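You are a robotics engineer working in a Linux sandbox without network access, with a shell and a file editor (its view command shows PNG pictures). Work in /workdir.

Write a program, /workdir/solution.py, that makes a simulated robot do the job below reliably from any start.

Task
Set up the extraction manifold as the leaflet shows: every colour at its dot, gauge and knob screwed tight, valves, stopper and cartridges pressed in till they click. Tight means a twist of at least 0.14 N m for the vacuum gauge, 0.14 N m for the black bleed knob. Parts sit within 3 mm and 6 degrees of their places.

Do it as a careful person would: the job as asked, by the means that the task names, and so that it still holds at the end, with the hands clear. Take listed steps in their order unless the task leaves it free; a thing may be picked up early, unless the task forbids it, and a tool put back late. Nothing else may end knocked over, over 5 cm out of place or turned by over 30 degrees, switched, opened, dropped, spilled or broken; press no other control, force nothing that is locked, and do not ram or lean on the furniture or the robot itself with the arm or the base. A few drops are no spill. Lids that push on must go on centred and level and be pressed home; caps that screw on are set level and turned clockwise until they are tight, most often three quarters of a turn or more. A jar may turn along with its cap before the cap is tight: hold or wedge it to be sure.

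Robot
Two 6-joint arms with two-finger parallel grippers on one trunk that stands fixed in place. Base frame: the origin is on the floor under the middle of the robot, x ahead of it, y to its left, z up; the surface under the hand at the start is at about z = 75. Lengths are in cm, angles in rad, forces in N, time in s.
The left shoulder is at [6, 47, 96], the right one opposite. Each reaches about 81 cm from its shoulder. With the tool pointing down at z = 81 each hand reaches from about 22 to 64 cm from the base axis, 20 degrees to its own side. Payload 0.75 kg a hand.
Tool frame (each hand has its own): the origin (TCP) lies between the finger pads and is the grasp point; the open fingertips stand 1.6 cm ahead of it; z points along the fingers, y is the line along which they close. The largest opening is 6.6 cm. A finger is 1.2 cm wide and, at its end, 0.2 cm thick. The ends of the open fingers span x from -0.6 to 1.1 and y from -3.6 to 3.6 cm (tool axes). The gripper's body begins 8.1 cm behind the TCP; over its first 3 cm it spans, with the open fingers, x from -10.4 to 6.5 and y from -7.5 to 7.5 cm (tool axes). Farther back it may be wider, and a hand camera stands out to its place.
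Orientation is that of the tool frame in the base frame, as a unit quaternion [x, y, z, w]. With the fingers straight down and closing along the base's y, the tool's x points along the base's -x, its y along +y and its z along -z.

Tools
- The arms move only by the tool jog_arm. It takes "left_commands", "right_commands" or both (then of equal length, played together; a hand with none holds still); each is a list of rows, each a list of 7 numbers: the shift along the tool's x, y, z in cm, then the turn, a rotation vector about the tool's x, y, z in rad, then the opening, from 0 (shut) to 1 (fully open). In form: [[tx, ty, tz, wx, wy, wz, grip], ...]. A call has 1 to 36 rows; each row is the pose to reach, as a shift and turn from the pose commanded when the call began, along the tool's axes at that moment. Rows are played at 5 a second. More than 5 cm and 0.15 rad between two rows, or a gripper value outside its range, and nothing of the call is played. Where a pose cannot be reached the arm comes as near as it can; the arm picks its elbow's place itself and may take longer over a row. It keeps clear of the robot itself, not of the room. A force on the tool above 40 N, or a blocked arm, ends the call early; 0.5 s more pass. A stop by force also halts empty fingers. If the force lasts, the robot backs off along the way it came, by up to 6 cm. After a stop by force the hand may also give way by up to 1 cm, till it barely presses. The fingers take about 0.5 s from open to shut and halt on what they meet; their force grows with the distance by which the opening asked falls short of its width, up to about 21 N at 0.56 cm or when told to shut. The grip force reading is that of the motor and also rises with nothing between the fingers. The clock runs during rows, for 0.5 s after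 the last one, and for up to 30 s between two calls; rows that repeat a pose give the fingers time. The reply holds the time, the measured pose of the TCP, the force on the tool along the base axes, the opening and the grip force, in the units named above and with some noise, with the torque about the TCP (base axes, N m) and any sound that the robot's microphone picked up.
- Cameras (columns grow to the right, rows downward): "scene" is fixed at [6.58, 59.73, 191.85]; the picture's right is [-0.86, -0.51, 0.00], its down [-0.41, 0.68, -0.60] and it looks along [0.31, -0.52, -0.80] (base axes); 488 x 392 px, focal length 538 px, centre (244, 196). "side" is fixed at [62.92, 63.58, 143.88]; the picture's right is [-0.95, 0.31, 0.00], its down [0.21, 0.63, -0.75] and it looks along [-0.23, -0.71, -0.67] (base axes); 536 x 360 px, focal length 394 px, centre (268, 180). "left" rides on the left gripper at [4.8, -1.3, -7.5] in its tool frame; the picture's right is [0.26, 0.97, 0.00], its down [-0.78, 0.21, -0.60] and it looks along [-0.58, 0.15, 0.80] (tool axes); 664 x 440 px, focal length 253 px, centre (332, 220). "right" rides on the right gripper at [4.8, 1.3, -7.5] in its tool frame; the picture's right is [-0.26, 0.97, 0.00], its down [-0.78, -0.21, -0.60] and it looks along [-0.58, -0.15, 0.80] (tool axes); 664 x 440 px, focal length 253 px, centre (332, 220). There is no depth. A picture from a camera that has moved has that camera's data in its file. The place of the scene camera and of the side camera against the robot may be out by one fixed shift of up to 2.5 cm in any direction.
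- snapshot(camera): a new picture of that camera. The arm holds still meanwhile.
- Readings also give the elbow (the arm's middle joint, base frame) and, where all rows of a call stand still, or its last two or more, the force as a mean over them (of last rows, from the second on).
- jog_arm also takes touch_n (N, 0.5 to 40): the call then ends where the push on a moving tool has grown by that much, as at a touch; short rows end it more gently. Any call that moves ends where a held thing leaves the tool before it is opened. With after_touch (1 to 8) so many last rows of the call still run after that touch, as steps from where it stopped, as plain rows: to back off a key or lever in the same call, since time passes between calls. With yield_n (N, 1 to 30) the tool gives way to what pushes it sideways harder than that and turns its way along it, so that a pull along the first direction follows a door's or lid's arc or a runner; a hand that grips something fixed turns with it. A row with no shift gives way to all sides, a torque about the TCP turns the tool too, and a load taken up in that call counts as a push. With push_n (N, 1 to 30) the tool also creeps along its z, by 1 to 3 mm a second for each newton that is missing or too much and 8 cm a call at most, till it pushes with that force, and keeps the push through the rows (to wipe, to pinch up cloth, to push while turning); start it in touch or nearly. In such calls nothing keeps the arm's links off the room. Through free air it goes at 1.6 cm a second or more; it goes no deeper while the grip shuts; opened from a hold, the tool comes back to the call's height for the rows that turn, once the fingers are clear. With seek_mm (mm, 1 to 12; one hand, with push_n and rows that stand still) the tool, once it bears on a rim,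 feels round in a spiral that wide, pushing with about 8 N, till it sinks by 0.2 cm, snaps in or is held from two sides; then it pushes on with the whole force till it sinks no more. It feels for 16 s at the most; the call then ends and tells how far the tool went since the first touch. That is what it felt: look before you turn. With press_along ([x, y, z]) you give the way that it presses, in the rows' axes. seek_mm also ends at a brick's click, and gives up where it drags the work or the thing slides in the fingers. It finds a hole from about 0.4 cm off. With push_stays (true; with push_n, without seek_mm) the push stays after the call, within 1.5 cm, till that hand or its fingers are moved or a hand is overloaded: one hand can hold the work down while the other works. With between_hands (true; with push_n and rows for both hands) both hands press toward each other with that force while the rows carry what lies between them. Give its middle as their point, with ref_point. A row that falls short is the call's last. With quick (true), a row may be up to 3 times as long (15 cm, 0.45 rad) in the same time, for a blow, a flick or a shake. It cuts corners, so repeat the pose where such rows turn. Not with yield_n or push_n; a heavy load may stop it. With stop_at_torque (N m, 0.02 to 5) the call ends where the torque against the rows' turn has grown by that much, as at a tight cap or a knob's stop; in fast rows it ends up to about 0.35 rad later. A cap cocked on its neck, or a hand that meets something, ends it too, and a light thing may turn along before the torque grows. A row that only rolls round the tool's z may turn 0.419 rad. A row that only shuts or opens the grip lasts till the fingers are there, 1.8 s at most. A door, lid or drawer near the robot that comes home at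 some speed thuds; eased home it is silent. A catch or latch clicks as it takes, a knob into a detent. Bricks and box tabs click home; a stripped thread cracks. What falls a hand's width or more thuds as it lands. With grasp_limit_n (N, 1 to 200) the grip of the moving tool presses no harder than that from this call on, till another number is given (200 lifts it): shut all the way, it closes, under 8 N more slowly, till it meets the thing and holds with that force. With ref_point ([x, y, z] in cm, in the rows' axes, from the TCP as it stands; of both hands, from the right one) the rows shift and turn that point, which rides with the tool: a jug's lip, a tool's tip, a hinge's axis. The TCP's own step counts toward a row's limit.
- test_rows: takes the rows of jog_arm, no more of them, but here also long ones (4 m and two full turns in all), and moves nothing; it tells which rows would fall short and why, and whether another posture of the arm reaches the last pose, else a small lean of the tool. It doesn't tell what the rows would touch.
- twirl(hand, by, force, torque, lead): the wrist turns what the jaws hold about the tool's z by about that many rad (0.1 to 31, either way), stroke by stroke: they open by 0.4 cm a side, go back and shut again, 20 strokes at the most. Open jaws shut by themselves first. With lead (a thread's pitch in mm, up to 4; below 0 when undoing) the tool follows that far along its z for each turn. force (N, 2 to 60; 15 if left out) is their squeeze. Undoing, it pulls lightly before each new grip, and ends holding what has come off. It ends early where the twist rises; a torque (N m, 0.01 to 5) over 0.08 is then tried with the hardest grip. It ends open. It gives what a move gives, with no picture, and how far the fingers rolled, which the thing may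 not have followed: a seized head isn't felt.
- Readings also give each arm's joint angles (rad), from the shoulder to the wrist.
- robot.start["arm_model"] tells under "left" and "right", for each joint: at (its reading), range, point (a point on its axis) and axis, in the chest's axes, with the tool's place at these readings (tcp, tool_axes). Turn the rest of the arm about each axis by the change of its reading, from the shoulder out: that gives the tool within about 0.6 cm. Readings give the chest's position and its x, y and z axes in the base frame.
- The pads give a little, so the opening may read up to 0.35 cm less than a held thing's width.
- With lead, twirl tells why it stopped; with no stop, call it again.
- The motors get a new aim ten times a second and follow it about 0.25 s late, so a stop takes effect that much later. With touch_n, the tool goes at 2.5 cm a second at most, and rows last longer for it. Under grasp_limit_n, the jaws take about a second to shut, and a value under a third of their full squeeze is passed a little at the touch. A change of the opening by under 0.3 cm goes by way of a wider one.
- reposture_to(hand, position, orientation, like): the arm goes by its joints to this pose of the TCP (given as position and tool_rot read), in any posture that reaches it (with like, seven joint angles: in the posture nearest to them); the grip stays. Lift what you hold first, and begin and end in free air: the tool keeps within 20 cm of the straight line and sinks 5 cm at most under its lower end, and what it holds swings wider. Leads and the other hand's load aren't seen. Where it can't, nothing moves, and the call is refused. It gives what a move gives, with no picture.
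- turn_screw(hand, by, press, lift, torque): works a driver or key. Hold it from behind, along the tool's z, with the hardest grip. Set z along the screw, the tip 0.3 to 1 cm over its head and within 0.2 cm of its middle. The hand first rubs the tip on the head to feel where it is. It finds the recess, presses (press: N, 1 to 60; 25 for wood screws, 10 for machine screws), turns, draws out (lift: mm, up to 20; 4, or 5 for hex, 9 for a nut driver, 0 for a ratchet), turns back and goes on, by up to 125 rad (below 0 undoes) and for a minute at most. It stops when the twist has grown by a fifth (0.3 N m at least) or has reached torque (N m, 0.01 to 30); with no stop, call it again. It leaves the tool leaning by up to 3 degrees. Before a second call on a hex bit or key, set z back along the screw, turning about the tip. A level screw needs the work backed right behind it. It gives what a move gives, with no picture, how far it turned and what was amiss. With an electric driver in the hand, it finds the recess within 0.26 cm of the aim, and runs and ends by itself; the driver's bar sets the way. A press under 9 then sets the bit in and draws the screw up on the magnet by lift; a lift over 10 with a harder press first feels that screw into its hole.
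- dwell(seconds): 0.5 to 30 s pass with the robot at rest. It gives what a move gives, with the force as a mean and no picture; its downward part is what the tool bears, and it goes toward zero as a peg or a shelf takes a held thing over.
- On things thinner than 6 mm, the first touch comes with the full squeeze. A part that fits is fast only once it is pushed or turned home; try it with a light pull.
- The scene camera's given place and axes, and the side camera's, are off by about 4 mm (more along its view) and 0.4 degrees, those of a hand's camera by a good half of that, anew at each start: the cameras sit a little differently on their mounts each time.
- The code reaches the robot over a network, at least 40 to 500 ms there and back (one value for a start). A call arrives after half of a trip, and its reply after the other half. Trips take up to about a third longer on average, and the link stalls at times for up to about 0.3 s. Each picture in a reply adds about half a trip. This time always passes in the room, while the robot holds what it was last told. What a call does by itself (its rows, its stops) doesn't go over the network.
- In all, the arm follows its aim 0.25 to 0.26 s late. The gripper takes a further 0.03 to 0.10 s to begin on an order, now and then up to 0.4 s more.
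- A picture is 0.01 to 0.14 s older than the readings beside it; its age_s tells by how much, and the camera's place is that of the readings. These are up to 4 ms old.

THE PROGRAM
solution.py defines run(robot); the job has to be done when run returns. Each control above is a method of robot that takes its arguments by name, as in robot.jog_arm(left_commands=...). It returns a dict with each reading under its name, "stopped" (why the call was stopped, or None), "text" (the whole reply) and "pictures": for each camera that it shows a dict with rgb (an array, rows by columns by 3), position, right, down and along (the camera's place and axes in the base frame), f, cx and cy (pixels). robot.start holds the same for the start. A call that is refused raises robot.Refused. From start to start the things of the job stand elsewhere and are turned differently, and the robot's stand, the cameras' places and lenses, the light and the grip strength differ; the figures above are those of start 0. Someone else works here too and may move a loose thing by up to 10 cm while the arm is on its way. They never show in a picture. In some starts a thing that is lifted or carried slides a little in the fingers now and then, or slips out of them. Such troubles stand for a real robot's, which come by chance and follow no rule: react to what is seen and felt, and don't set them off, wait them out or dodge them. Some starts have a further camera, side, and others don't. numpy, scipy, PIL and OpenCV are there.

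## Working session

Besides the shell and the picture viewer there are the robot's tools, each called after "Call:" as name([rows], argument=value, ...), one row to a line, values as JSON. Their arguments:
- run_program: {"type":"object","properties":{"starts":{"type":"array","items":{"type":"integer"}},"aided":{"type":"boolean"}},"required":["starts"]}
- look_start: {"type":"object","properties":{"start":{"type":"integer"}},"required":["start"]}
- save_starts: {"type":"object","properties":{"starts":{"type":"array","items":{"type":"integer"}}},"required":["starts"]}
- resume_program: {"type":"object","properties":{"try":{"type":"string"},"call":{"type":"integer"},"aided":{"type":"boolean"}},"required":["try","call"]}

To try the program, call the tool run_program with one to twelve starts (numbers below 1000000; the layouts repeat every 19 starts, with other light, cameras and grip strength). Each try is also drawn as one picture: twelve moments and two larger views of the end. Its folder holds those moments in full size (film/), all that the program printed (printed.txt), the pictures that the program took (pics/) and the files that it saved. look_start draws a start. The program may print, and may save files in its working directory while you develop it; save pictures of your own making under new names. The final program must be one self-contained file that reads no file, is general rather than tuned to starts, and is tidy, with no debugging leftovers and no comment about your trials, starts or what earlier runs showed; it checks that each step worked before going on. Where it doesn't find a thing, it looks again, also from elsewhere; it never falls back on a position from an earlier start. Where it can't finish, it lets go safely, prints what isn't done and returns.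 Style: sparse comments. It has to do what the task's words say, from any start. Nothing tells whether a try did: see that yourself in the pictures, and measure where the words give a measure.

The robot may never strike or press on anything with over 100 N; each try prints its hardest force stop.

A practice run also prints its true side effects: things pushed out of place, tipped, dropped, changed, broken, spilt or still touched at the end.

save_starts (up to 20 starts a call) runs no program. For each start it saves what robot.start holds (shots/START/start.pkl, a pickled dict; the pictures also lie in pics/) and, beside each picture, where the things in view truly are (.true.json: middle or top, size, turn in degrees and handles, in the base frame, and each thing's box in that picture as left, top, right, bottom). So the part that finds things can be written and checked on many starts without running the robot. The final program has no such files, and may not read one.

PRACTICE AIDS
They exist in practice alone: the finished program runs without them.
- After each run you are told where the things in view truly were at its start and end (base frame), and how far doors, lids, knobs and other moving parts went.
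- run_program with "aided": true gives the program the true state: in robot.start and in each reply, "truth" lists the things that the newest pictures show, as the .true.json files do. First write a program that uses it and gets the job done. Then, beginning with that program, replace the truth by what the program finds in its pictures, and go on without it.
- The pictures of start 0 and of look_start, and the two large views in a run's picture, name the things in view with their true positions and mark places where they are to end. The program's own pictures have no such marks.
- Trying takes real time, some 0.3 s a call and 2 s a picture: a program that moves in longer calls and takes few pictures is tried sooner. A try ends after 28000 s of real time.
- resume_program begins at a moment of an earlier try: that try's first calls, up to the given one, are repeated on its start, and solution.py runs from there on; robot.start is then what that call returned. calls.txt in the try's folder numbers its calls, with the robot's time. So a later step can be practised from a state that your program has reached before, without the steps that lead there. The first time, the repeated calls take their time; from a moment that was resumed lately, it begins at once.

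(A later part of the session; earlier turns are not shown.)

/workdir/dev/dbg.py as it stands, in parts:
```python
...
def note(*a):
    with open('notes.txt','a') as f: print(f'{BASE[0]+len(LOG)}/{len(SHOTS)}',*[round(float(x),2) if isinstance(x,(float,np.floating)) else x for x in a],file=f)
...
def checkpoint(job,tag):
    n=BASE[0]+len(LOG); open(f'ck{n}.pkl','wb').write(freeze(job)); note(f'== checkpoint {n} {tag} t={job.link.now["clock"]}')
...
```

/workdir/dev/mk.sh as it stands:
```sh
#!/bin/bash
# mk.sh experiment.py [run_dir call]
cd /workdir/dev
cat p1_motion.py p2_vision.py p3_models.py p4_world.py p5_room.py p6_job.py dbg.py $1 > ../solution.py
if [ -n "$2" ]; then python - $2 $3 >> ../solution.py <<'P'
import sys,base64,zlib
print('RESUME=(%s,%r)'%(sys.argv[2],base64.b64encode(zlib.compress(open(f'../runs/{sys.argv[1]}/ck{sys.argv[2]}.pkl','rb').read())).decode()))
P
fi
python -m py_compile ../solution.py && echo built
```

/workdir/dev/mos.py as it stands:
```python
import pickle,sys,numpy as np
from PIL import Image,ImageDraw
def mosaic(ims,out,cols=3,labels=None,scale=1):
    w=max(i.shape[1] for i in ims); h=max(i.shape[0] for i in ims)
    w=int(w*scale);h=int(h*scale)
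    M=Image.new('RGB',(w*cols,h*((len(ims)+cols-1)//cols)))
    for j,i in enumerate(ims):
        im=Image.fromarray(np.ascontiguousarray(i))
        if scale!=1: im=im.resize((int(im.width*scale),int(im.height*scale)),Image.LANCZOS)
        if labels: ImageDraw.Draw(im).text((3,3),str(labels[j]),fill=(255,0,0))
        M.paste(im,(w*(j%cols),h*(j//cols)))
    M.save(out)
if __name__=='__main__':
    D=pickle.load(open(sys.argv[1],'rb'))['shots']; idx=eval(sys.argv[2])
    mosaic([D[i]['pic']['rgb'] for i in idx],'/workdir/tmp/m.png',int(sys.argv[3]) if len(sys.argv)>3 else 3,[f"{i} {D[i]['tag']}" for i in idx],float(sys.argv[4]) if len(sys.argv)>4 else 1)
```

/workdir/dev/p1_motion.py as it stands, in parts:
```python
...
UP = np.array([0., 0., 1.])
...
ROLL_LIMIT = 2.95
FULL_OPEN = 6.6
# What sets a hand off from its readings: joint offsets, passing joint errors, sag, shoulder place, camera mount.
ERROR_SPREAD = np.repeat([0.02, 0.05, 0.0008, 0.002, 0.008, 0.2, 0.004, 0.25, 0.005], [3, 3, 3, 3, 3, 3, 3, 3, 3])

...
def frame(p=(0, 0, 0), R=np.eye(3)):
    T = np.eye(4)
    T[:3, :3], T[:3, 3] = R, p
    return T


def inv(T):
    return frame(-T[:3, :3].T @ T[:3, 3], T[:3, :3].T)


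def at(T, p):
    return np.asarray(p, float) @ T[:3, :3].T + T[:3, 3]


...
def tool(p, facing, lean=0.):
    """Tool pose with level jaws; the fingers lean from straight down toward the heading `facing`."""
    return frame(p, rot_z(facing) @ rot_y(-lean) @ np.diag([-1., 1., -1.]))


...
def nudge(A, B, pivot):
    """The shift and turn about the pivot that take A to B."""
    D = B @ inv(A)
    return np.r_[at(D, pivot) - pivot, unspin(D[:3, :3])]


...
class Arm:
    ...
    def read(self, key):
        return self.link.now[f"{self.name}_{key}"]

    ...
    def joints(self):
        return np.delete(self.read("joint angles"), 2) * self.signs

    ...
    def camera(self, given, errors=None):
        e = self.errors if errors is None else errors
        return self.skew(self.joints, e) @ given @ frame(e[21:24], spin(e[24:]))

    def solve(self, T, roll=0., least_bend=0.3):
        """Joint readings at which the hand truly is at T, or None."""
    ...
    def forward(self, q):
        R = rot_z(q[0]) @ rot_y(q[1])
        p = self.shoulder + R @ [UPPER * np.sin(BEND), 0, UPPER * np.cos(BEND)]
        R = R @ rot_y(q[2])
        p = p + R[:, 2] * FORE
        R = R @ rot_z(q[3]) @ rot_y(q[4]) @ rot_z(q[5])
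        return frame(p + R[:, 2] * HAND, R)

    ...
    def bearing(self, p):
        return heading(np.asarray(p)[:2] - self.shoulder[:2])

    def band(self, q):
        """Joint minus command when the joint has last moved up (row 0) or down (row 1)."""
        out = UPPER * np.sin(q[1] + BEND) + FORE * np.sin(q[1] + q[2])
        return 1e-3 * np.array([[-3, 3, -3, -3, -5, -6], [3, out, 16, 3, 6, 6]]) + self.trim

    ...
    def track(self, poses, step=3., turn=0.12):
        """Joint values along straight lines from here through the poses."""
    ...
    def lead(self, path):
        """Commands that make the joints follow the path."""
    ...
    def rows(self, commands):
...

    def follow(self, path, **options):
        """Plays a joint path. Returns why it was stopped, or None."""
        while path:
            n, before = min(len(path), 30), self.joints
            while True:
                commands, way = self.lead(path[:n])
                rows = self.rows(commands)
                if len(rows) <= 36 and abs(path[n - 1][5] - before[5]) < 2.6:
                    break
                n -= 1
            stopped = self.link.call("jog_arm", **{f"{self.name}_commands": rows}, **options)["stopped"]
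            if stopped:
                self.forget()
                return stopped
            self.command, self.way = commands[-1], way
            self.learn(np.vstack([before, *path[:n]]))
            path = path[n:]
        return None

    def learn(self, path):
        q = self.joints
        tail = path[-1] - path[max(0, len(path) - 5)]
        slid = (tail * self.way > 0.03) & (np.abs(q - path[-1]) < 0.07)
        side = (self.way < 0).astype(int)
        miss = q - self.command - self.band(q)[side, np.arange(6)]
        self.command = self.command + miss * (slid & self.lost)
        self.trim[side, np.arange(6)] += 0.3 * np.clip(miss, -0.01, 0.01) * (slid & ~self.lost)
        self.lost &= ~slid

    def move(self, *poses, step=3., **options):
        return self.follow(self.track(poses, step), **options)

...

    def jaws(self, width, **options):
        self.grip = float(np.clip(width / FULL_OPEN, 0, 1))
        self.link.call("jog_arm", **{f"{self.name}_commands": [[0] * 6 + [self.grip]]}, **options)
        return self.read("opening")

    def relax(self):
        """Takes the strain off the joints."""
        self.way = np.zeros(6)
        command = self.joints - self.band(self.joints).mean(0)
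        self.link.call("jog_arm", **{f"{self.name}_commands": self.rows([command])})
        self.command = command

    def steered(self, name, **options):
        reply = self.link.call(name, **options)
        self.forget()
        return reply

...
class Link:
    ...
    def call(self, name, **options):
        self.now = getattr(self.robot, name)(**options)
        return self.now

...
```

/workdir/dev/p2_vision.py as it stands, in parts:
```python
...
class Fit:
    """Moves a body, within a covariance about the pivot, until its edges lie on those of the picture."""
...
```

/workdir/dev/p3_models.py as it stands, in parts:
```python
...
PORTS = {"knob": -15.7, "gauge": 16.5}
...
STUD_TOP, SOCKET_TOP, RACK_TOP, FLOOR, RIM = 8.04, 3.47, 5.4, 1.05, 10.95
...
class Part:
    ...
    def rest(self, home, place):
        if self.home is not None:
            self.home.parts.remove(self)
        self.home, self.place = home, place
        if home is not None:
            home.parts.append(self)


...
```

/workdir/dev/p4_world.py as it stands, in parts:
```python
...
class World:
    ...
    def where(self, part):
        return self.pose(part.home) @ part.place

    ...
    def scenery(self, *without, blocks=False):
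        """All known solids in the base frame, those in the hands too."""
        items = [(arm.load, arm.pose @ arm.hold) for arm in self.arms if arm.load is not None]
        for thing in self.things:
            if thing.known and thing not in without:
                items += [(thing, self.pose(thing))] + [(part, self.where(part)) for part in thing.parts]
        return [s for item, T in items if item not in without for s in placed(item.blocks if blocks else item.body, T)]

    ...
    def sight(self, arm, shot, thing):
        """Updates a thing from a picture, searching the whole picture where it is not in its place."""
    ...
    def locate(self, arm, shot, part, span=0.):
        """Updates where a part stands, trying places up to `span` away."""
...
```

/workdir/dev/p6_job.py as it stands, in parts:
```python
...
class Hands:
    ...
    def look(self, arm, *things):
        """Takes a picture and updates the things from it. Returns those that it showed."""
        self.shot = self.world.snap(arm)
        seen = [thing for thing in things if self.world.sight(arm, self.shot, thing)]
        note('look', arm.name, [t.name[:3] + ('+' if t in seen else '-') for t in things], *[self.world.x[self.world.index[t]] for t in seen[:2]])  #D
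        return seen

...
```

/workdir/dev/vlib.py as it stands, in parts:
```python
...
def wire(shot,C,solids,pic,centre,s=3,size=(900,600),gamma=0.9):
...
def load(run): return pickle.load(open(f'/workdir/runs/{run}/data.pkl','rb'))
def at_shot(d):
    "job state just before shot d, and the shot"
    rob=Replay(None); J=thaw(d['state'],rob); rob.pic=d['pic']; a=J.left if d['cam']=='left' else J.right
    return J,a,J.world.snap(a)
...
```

```bash
cd /workdir/dev; python - <<'E'
s=open('p1_motion.py').read()
s=s.replace('''FULL_OPEN = 6.6
''','''FULL_OPEN = 6.6
STIFFNESS = np.array([43., 265., 227., 10.4, 37., 10.4])
''')
a=s.index('    def follow('); b=s.index('    def learn(')
s=s[:a]+'''    def play(self, commands, **options):
        """Sends joint commands as they are. Returns why the call was stopped, or None."""
        stopped = self.link.call("jog_arm", **{f"{self.name}_commands": self.rows(commands)}, **options)["stopped"]
        self.command = commands[-1]
        if stopped:
            self.command, self.lost = self.joints - np.clip(0, *self.band(self.joints)), np.ones(6, bool)
        return stopped

    def follow(self, path):
        while path:
            n, before = min(len(path), 30), self.joints
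            while True:
                commands, way = self.lead(path[:n])
                if len(self.rows(commands)) <= 36 and abs(path[n - 1][5] - before[5]) < 2.6:
                    break
                n -= 1
            stopped = self.play(commands)
            if stopped:
                return stopped
            self.way = way
            self.learn(np.vstack([before, *path[:n]]))
            path = path[n:]
        return None

'''+s[b:]
a=s.index('    def move('); b=s.index('    def jaws(')
s=s[:a]+'''    def move(self, *poses, step=3.):
        return self.follow(self.track(poses, step))

    def jacobian(self, q):
        T = self.forward(q)
        return np.stack([nudge(T, self.forward(q + 1e-5 * e), T[:3, 3]) * 1e5 for e in np.eye(6)], 1)

    def press(self, T, force, step=0.5):
        """Moves to T, then strains the soft joints so that they push down by that many newtons."""
        commands, self.way = self.lead(self.track([T], step))
        strain = -force * self.jacobian(commands[-1])[2] / 100 / STIFFNESS
        n = int(np.ceil(force / 4))
        return self.play(commands + [commands[-1] + strain * k / n for k in range(1, n + 1)] + [commands[-1] + strain])

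    def roll(self, to, sink=0., step=0.14, **options):
        """Turns the last joint alone, letting the hand sink a little meanwhile."""
        change = np.linalg.solve(self.jacobian(self.joints), [0, 0, -sink, 0, 0, 0])
        change[5] = to - self.command[5]
        commands = list(np.linspace(self.command, self.command + change, int(abs(change[5]) / step) + 2)[1:])
        for k in range(0, len(commands), 19):
            stopped = self.play(commands[k:k + 19], **options)
            if stopped:
                return stopped
        return None

'''+s[b:]
a=s.index('    def relax('); b=s.index('    def steered(')
s=s[:a]+'''    def relax(self):
        """Takes the strain off the joints."""
        q = self.joints
        low, high = self.band(q)
        self.play([q - np.clip(q - self.command, low + 0.2 * (high - low), high - 0.2 * (high - low))])

'''+s[b:]
open('p1_motion.py','w').write(s)
E
cat > e7.py <<'E'
@guarded
def run(J):
    W,a=J.world,J.left; place=np.array([PORTS['knob'],0,STUD_TOP]); knob=a.load
    def tip(): return at(inv(W.pose(W.chamber)),at(a.pose@a.hold,[0,0,0]))-place
    def st(t): note(t,tip(),a.read('force')[2],a.read('ft_torque')[2],a.read('opening'),f'{a.joints[5]:.3f}',(1e3*(a.joints-a.command)).round())
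    st('start')
    def pose(h,roll):
        p=at(W.pose(W.chamber),place)+(2.3+h)*UP
        return tool(p,a.bearing(p)-roll,0)
    a.press(pose(-0.3,0),3); st('down')
    h=-0.3
    for k in range(8):
        s=a.roll(2.6,0.1,stop_at_torque=0.1); st('turn')
        if s: break
        a.relax(); st('relax'); a.jaws(3.8); st('open')
        a.roll(-2.6); st('back')
        knob.rest(W.chamber,frame(place+[0,0,h])); a.load=None
        J.look(a,W.chamber); f=W.locate(a,J.shot,knob); note(f.share,knob.place[:3,3]-place); h=knob.place[2,3]-place[2]
        a.jaws(0); st('closed')
    checkpoint(J,'snug')
    for k in range(22):
        a.roll(a.command[5]+0.03); st('more')
    a.relax(); st('relax'); a.jaws(3.8)
    J.look(a,W.chamber); f=W.locate(a,J.shot,knob); note(f.share,knob.place[:3,3]-place)
E
./mk.sh e7.py 009_start0 91
```

```text
built
```

Call:
resume_program(try="009_start0", call=91)

```text
start 0: the program ran to its end; ended at 326 s after 83 calls; force stops 0; side effects: none; picture: runs/013_start0/film.png
truly, at the start (base frame, cm): glass vacuum chamber middle [37.6, -6.0, 80.5], turned 60.0 degrees; white tube rack middle [64.5, -13.2, 79.3], turned 87.0 degrees; manifold lid middle [65.0, 11.6, 76.7], turned -91.0 degrees; red banded collection tube middle [60.8, 28.5, 79.8], turned -90.0 degrees; yellow banded collection tube middle [49.4, 28.5, 79.8], turned -90.0 degrees; green banded collection tube middle [64.6, 28.5, 79.8], turned -90.0 degrees; blue banded collection tube middle [53.2, 28.5, 79.8], turned -90.0 degrees; purple banded collection tube middle [57.0, 28.5, 79.8], turned -90.0 degrees; red flow valve middle [51.8, -33.0, 77.4], turned -90.0 degrees; red banded sorbent cartridge middle [65.1, -40.5, 78.8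], turned -90.0 degrees; yellow flow valve middle [63.2, -33.0, 77.4], turned -90.0 degrees; yellow banded sorbent cartridge middle [57.5, -40.5, 78.8], turned -90.0 degrees; green flow valve middle [48.0, -33.0, 77.4], turned -90.0 degrees; green banded sorbent cartridge middle [53.7, -40.5, 78.8], turned -90.0 degrees; blue flow valve middle [67.0, -33.0, 77.4], turned -90.0 degrees; blue banded sorbent cartridge middle [61.3, -40.5, 78.8], turned -90.0 degrees
truly, at the end (base frame, cm): glass vacuum chamber middle [26.7, 10.7, 80.5], turned 82.0 degrees; white tube rack middle [64.5, -13.2, 79.3], turned 87.0 degrees; manifold lid middle [65.0, 11.6, 76.7], turned -91.0 degrees; red banded collection tube middle [60.8, 28.5, 79.8], turned -90.0 degrees; yellow banded collection tube middle [49.4, 28.5, 79.8], turned -90.0 degrees; green banded collection tube middle [64.6, 28.5, 79.8], turned -90.0 degrees; blue banded collection tube middle [53.2, 28.5, 79.8], turned -90.0 degrees; purple banded collection tube middle [57.0, 28.5, 79.8], turned -90.0 degrees; red flow valve middle [51.8, -33.0, 77.4], turned -90.0 degrees; red banded sorbent cartridge middle [65.1, -40.5, 78.8], turned -90.0 degrees; yellow flow valve middle [63.2, -33.0, 77.4], turned -90.0 degrees; yellow banded sorbent cartridge middle [57.5, -40.5, 78.8], turned -90.0 degrees; green flow valve middle [48.0, -33.0, 77.4], turned -90.0 degrees; green banded sorbent cartridge middle [53.7, -40.5, 78.8], turned -90.0 degrees; blue flow valve middle [67.0, -33.0, 77.4], turned -90.0 degrees; blue banded sorbent cartridge middle [61.3, -40.5, 78.8], turned -90.0 degrees
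```

```bash
cd /workdir/dev; cat ../runs/013_start0/notes.txt | cut -c1-200 | sed 's/  */ /g' | grep -v "relax\|look\|closed"
```

```text
91/0 start [ 0.1 -0.01 0.1 ] 4.3 0.05 2.66 -0.012 [ 0. -1. 11. -5. -6. 0.]
92/0 down [ 0. -0.01 -0.22] 18.4 0.11 2.66 -0.005 [ 4. -9. -4. -2. 5. 1.]
93/0 turn [ 0.15 0.06 -0.29] 11.7 0.05 2.66 2.594 [ 4. -12. -2. 0. 7. -6.]
95/0 open [ 0.17 0.11 -0.3 ] 0.1 -0.02 3.77 2.594 [ 3. 14. 2. -2. 5. -1.]
97/0 back [ 0.05 0.13 -0.41] -0.1 -0.03 3.77 -2.594 [-1. 16. 3. -2. -0. 6.]
98/1 0.89 [ 0.03 0.02 -0.27]
101/1 turn [ 0.05 -0. -0.53] 0.8 0.04 2.64 2.590 [ 1. 17. 1. 2. 2. -10.]
103/1 open [ 0.08 0.03 -0.8 ] 2.4 0.01 3.84 2.592 [ 1. 17. 12. 0. -9. 1.]
105/1 back [ 0.07 -0.03 -0.75] -0.9 0.02 3.84 -2.594 [ 1. 19. 7. 0. -4. 6.]
106/2 0.88 [-0.02 0.02 -0.3 ]
109/2 turn [ 0.05 -0.06 -0.79] 7.5 0.07 2.64 2.594 [ 1. 21. 2. 0. 1. -6.]
111/2 open [ 0.07 -0.01 -0.92] 1.8 -0.02 3.74 2.595 [ 1. 19. 9. 0. -4. 0.]
113/2 back [ 0.03 -0.07 -0.98] -0.2 -0.02 3.74 -2.594 [ 1. 21. 9. -2. -6. 6.]
114/3 0.82 [-0.02 0.01 -0.35]
117/3 turn [ 0.05 -0.03 -1.11] -0.6 0.01 2.5 2.592 [ 1. 24. 7. 0. -4. -8.]
119/3 open [ 0.05 -0.02 -1.11] 0.1 0.0 3.79 2.595 [ 1. 24. 7. -2. -4. 2.]
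121/3 back [ 0.11 -0.01 -1.18] -2.2 -0.06 3.79 -2.590 [ 1. 24. 8. 0. -2. 10.]
122/4 0.83 [-0.03 0.01 -0.41]
125/4 turn [ 0.15 0.11 -1.23] 0.2 0.03 2.47 2.595 [-1. 24. 9. -2. -1. -5.]
127/4 open [ 0.11 0.08 -1.29] 0.4 0.0 3.77 2.599 [ 0. 23. 11. -1. -6. 3.]
129/4 back [ 0.12 0.03 -1.23] -1.4 -0.06 3.77 -2.592 [ 0. 23. 9. -1. -1. 8.]
130/5 0.82 [-0.03 -0. -0.48]
133/5 turn [ 0.14 0.08 -1.3 ] 2.3 0.03 2.5 2.594 [-1. 23. 7. 1. -1. -6.]
135/5 open [ 0.08 0.06 -1.35] 0.9 -0.04 3.79 2.595 [ 0. 23. 11. 1. -6. 0.]
137/5 back [ 0.14 0.1 -1.36] -2.7 -0.03 3.79 -2.592 [ 0. 23. 11. -2. -2. 8.]
138/6 0.89 [-0.02 0.02 -0.56]
141/6 turn [ 0.11 -0.04 -1.42] 0.1 0.04 2.5 2.590 [ 0. 23. 8. 1. -2. -10.]
143/6 open [ 0.05 -0.07 -1.45] -0.6 0.01 3.79 2.594 [ 0. 23. 10. 1. -7. 3.]
145/6 back [ 0.13 -0.03 -1.38] -1.8 -0.05 3.79 -2.592 [ 0. 23. 8. -1. 0. 8.]
146/7 0.87 [-0.03 -0. -0.65]
149/7 >> jog_arm stopped in row 11 (left hand): the torque grew by the amount asked; the commanded pose is now the measured one
149/7 turn [ 0.02 0.21 -1.44] 0.2 -0.27 2.5 1.278 [0. 3. 0. 0. 0. 0.]
149/7 == checkpoint 149 snug t=307.0
150/7 more [ 0.02 0.2 -1.44] -0.2 0.1 2.5 1.278 [ 0. 5. -2. 0. 0. -30.]
151/7 more [ 0.03 0.21 -1.44] 0.8 0.29 2.5 1.295 [ 0. 3. 0. 0. 0. -43.]
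152/7 more [ 0.03 0.21 -1.44] 2.9 0.27 2.5 1.323 [ 0. 3. 0. 0. 0. -45.]
153/7 more [ 0.03 0.21 -1.45] 4.1 0.33 2.5 1.360 [ 0. 3. 0. 0. 0. -38.]
154/7 more [ 0.03 0.2 -1.45] 3.8 0.23 2.5 1.384 [ 0. 3. 1. 0. -2. -44.]
155/7 more [ 0.04 0.21 -1.45] 3.2 0.28 2.5 1.414 [ 0. 3. 1. 0. -2. -44.]
156/7 more [ 0.04 0.21 -1.45] 3.8 0.51 2.5 1.436 [ 0. 3. 1. -1. -2. -52.]
157/7 more [ 0.04 0.2 -1.46] 2.9 0.53 2.5 1.457 [ 0. 3. 1. 0. -2. -61.]
158/7 more [ 0.04 0.21 -1.47] 2.9 0.49 2.5 1.491 [ 0. 3. 3. 0. -3. -57.]
159/7 more [ 0.04 0.22 -1.47] 1.1 0.5 2.47 1.522 [ 0. 3. 3. -1. -3. -56.]
160/7 more [ 0.04 0.23 -1.47] -0.4 0.49 2.47 1.550 [ 0. 3. 3. -1. -3. -58.]
161/7 more [ 0.02 0.3 -1.48] 0.5 0.48 2.47 1.580 [ -2. 3. 3. -1. -2. -58.]
162/7 more [ 0.01 0.32 -1.47] -0.3 0.44 2.47 1.611 [ 0. 3. 3. -3. -2. -57.]
163/7 more [ 0.02 0.31 -1.47] 0.2 0.51 2.47 1.637 [ 0. 3. 3. -3. -2. -61.]
164/7 more [ 0.03 0.28 -1.47] -0.2 0.54 2.47 1.667 [ 0. 3. 1. -1. -2. -61.]
165/7 more [ 0.03 0.28 -1.48] 0.4 0.55 2.47 1.693 [ 0. 3. 1. -3. -2. -65.]
166/7 more [ 0.05 0.26 -1.48] -0.1 0.6 2.47 1.723 [ 0. 3. 1. -1. -2. -65.]
167/7 more [ 0.09 0.2 -1.52] 0.2 0.57 2.47 1.759 [ 0. 3. 1. -1. -2. -59.]
168/7 more [ 0.09 0.17 -1.52] -0.2 0.54 2.47 1.785 [ 0. 3. 1. -1. -2. -63.]
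169/7 more [ 0.09 0.18 -1.53] -0.1 0.54 2.47 1.822 [ 0. 3. 1. -1. -2. -56.]
170/7 more [ 0.1 0.19 -1.53] -0.1 0.52 2.47 1.847 [ 0. 3. 1. -1. -2. -61.]
171/7 more [ 0.09 0.22 -1.53] -0.9 0.46 2.47 1.885 [ 0. 3. 1. -3. 0. -53.]
174/8 0.4 [-0.03 -0. -0.65]
```

```bash
cd /workdir/dev; cat > t12.py <<'E'
from vlib import *
ims=[]
for run,idx in (('013_start0',range(7)),('012_start0',[1,3,5,7,9,10])):
  D=load(run)['shots']
  for i in idx:
    J,a,s=at_shot(D[i]); W=J.world; W.sight(a,s,W.chamber); knob=W.parts['knob']; C=a.camera(s.T)
    if knob.home is None: knob.rest(W.chamber,frame([PORTS['knob'],0,7.5]))
    T=W.where(knob); f=Fit(s,C,knob.body,T,np.diag(np.square([0.03,0.03,0.5,0.01,0.01,0.001])),at(T,[0,0,1.5]),W.scenery(knob))
    print(run,i,round(f.share,2),(inv(W.pose(W.chamber))@f.T)[:3,3]-[PORTS['knob'],0,STUD_TOP])
    ims.append(wire(s,C,[],D[i]['pic'],at(T,[0,0,0.5]),2,(260,300),0.6))
mosaic(ims,'../tmp/m.png',7)
E
python t12.py
```

```text
013_start0 0 0.9 [ 0.01  0.01 -0.24]
013_start0 1 0.88 [-0.    0.01 -0.31]
013_start0 2 0.82 [ 0.    0.   -0.38]
013_start0 3 0.84 [ 0.    0.01 -0.45]
013_start0 4 0.86 [ 0.01  0.01 -0.53]
013_start0 5 0.89 [ 0.01  0.01 -0.59]
013_start0 6 0.88 [ 0.01  0.   -0.69]
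012_start0 1 0.87 [ 0.02 -0.01 -0.26]
012_start0 3 0.89 [ 0.   -0.03 -0.44]
012_start0 5 0.85 [ 0.01 -0.   -0.55]
012_start0 7 0.88 [ 0.   -0.02 -0.68]
012_start0 9 0.85 [ 0.01  0.01 -0.77]
012_start0 10 1.0 [ 0.06  0.01 -0.49]
```

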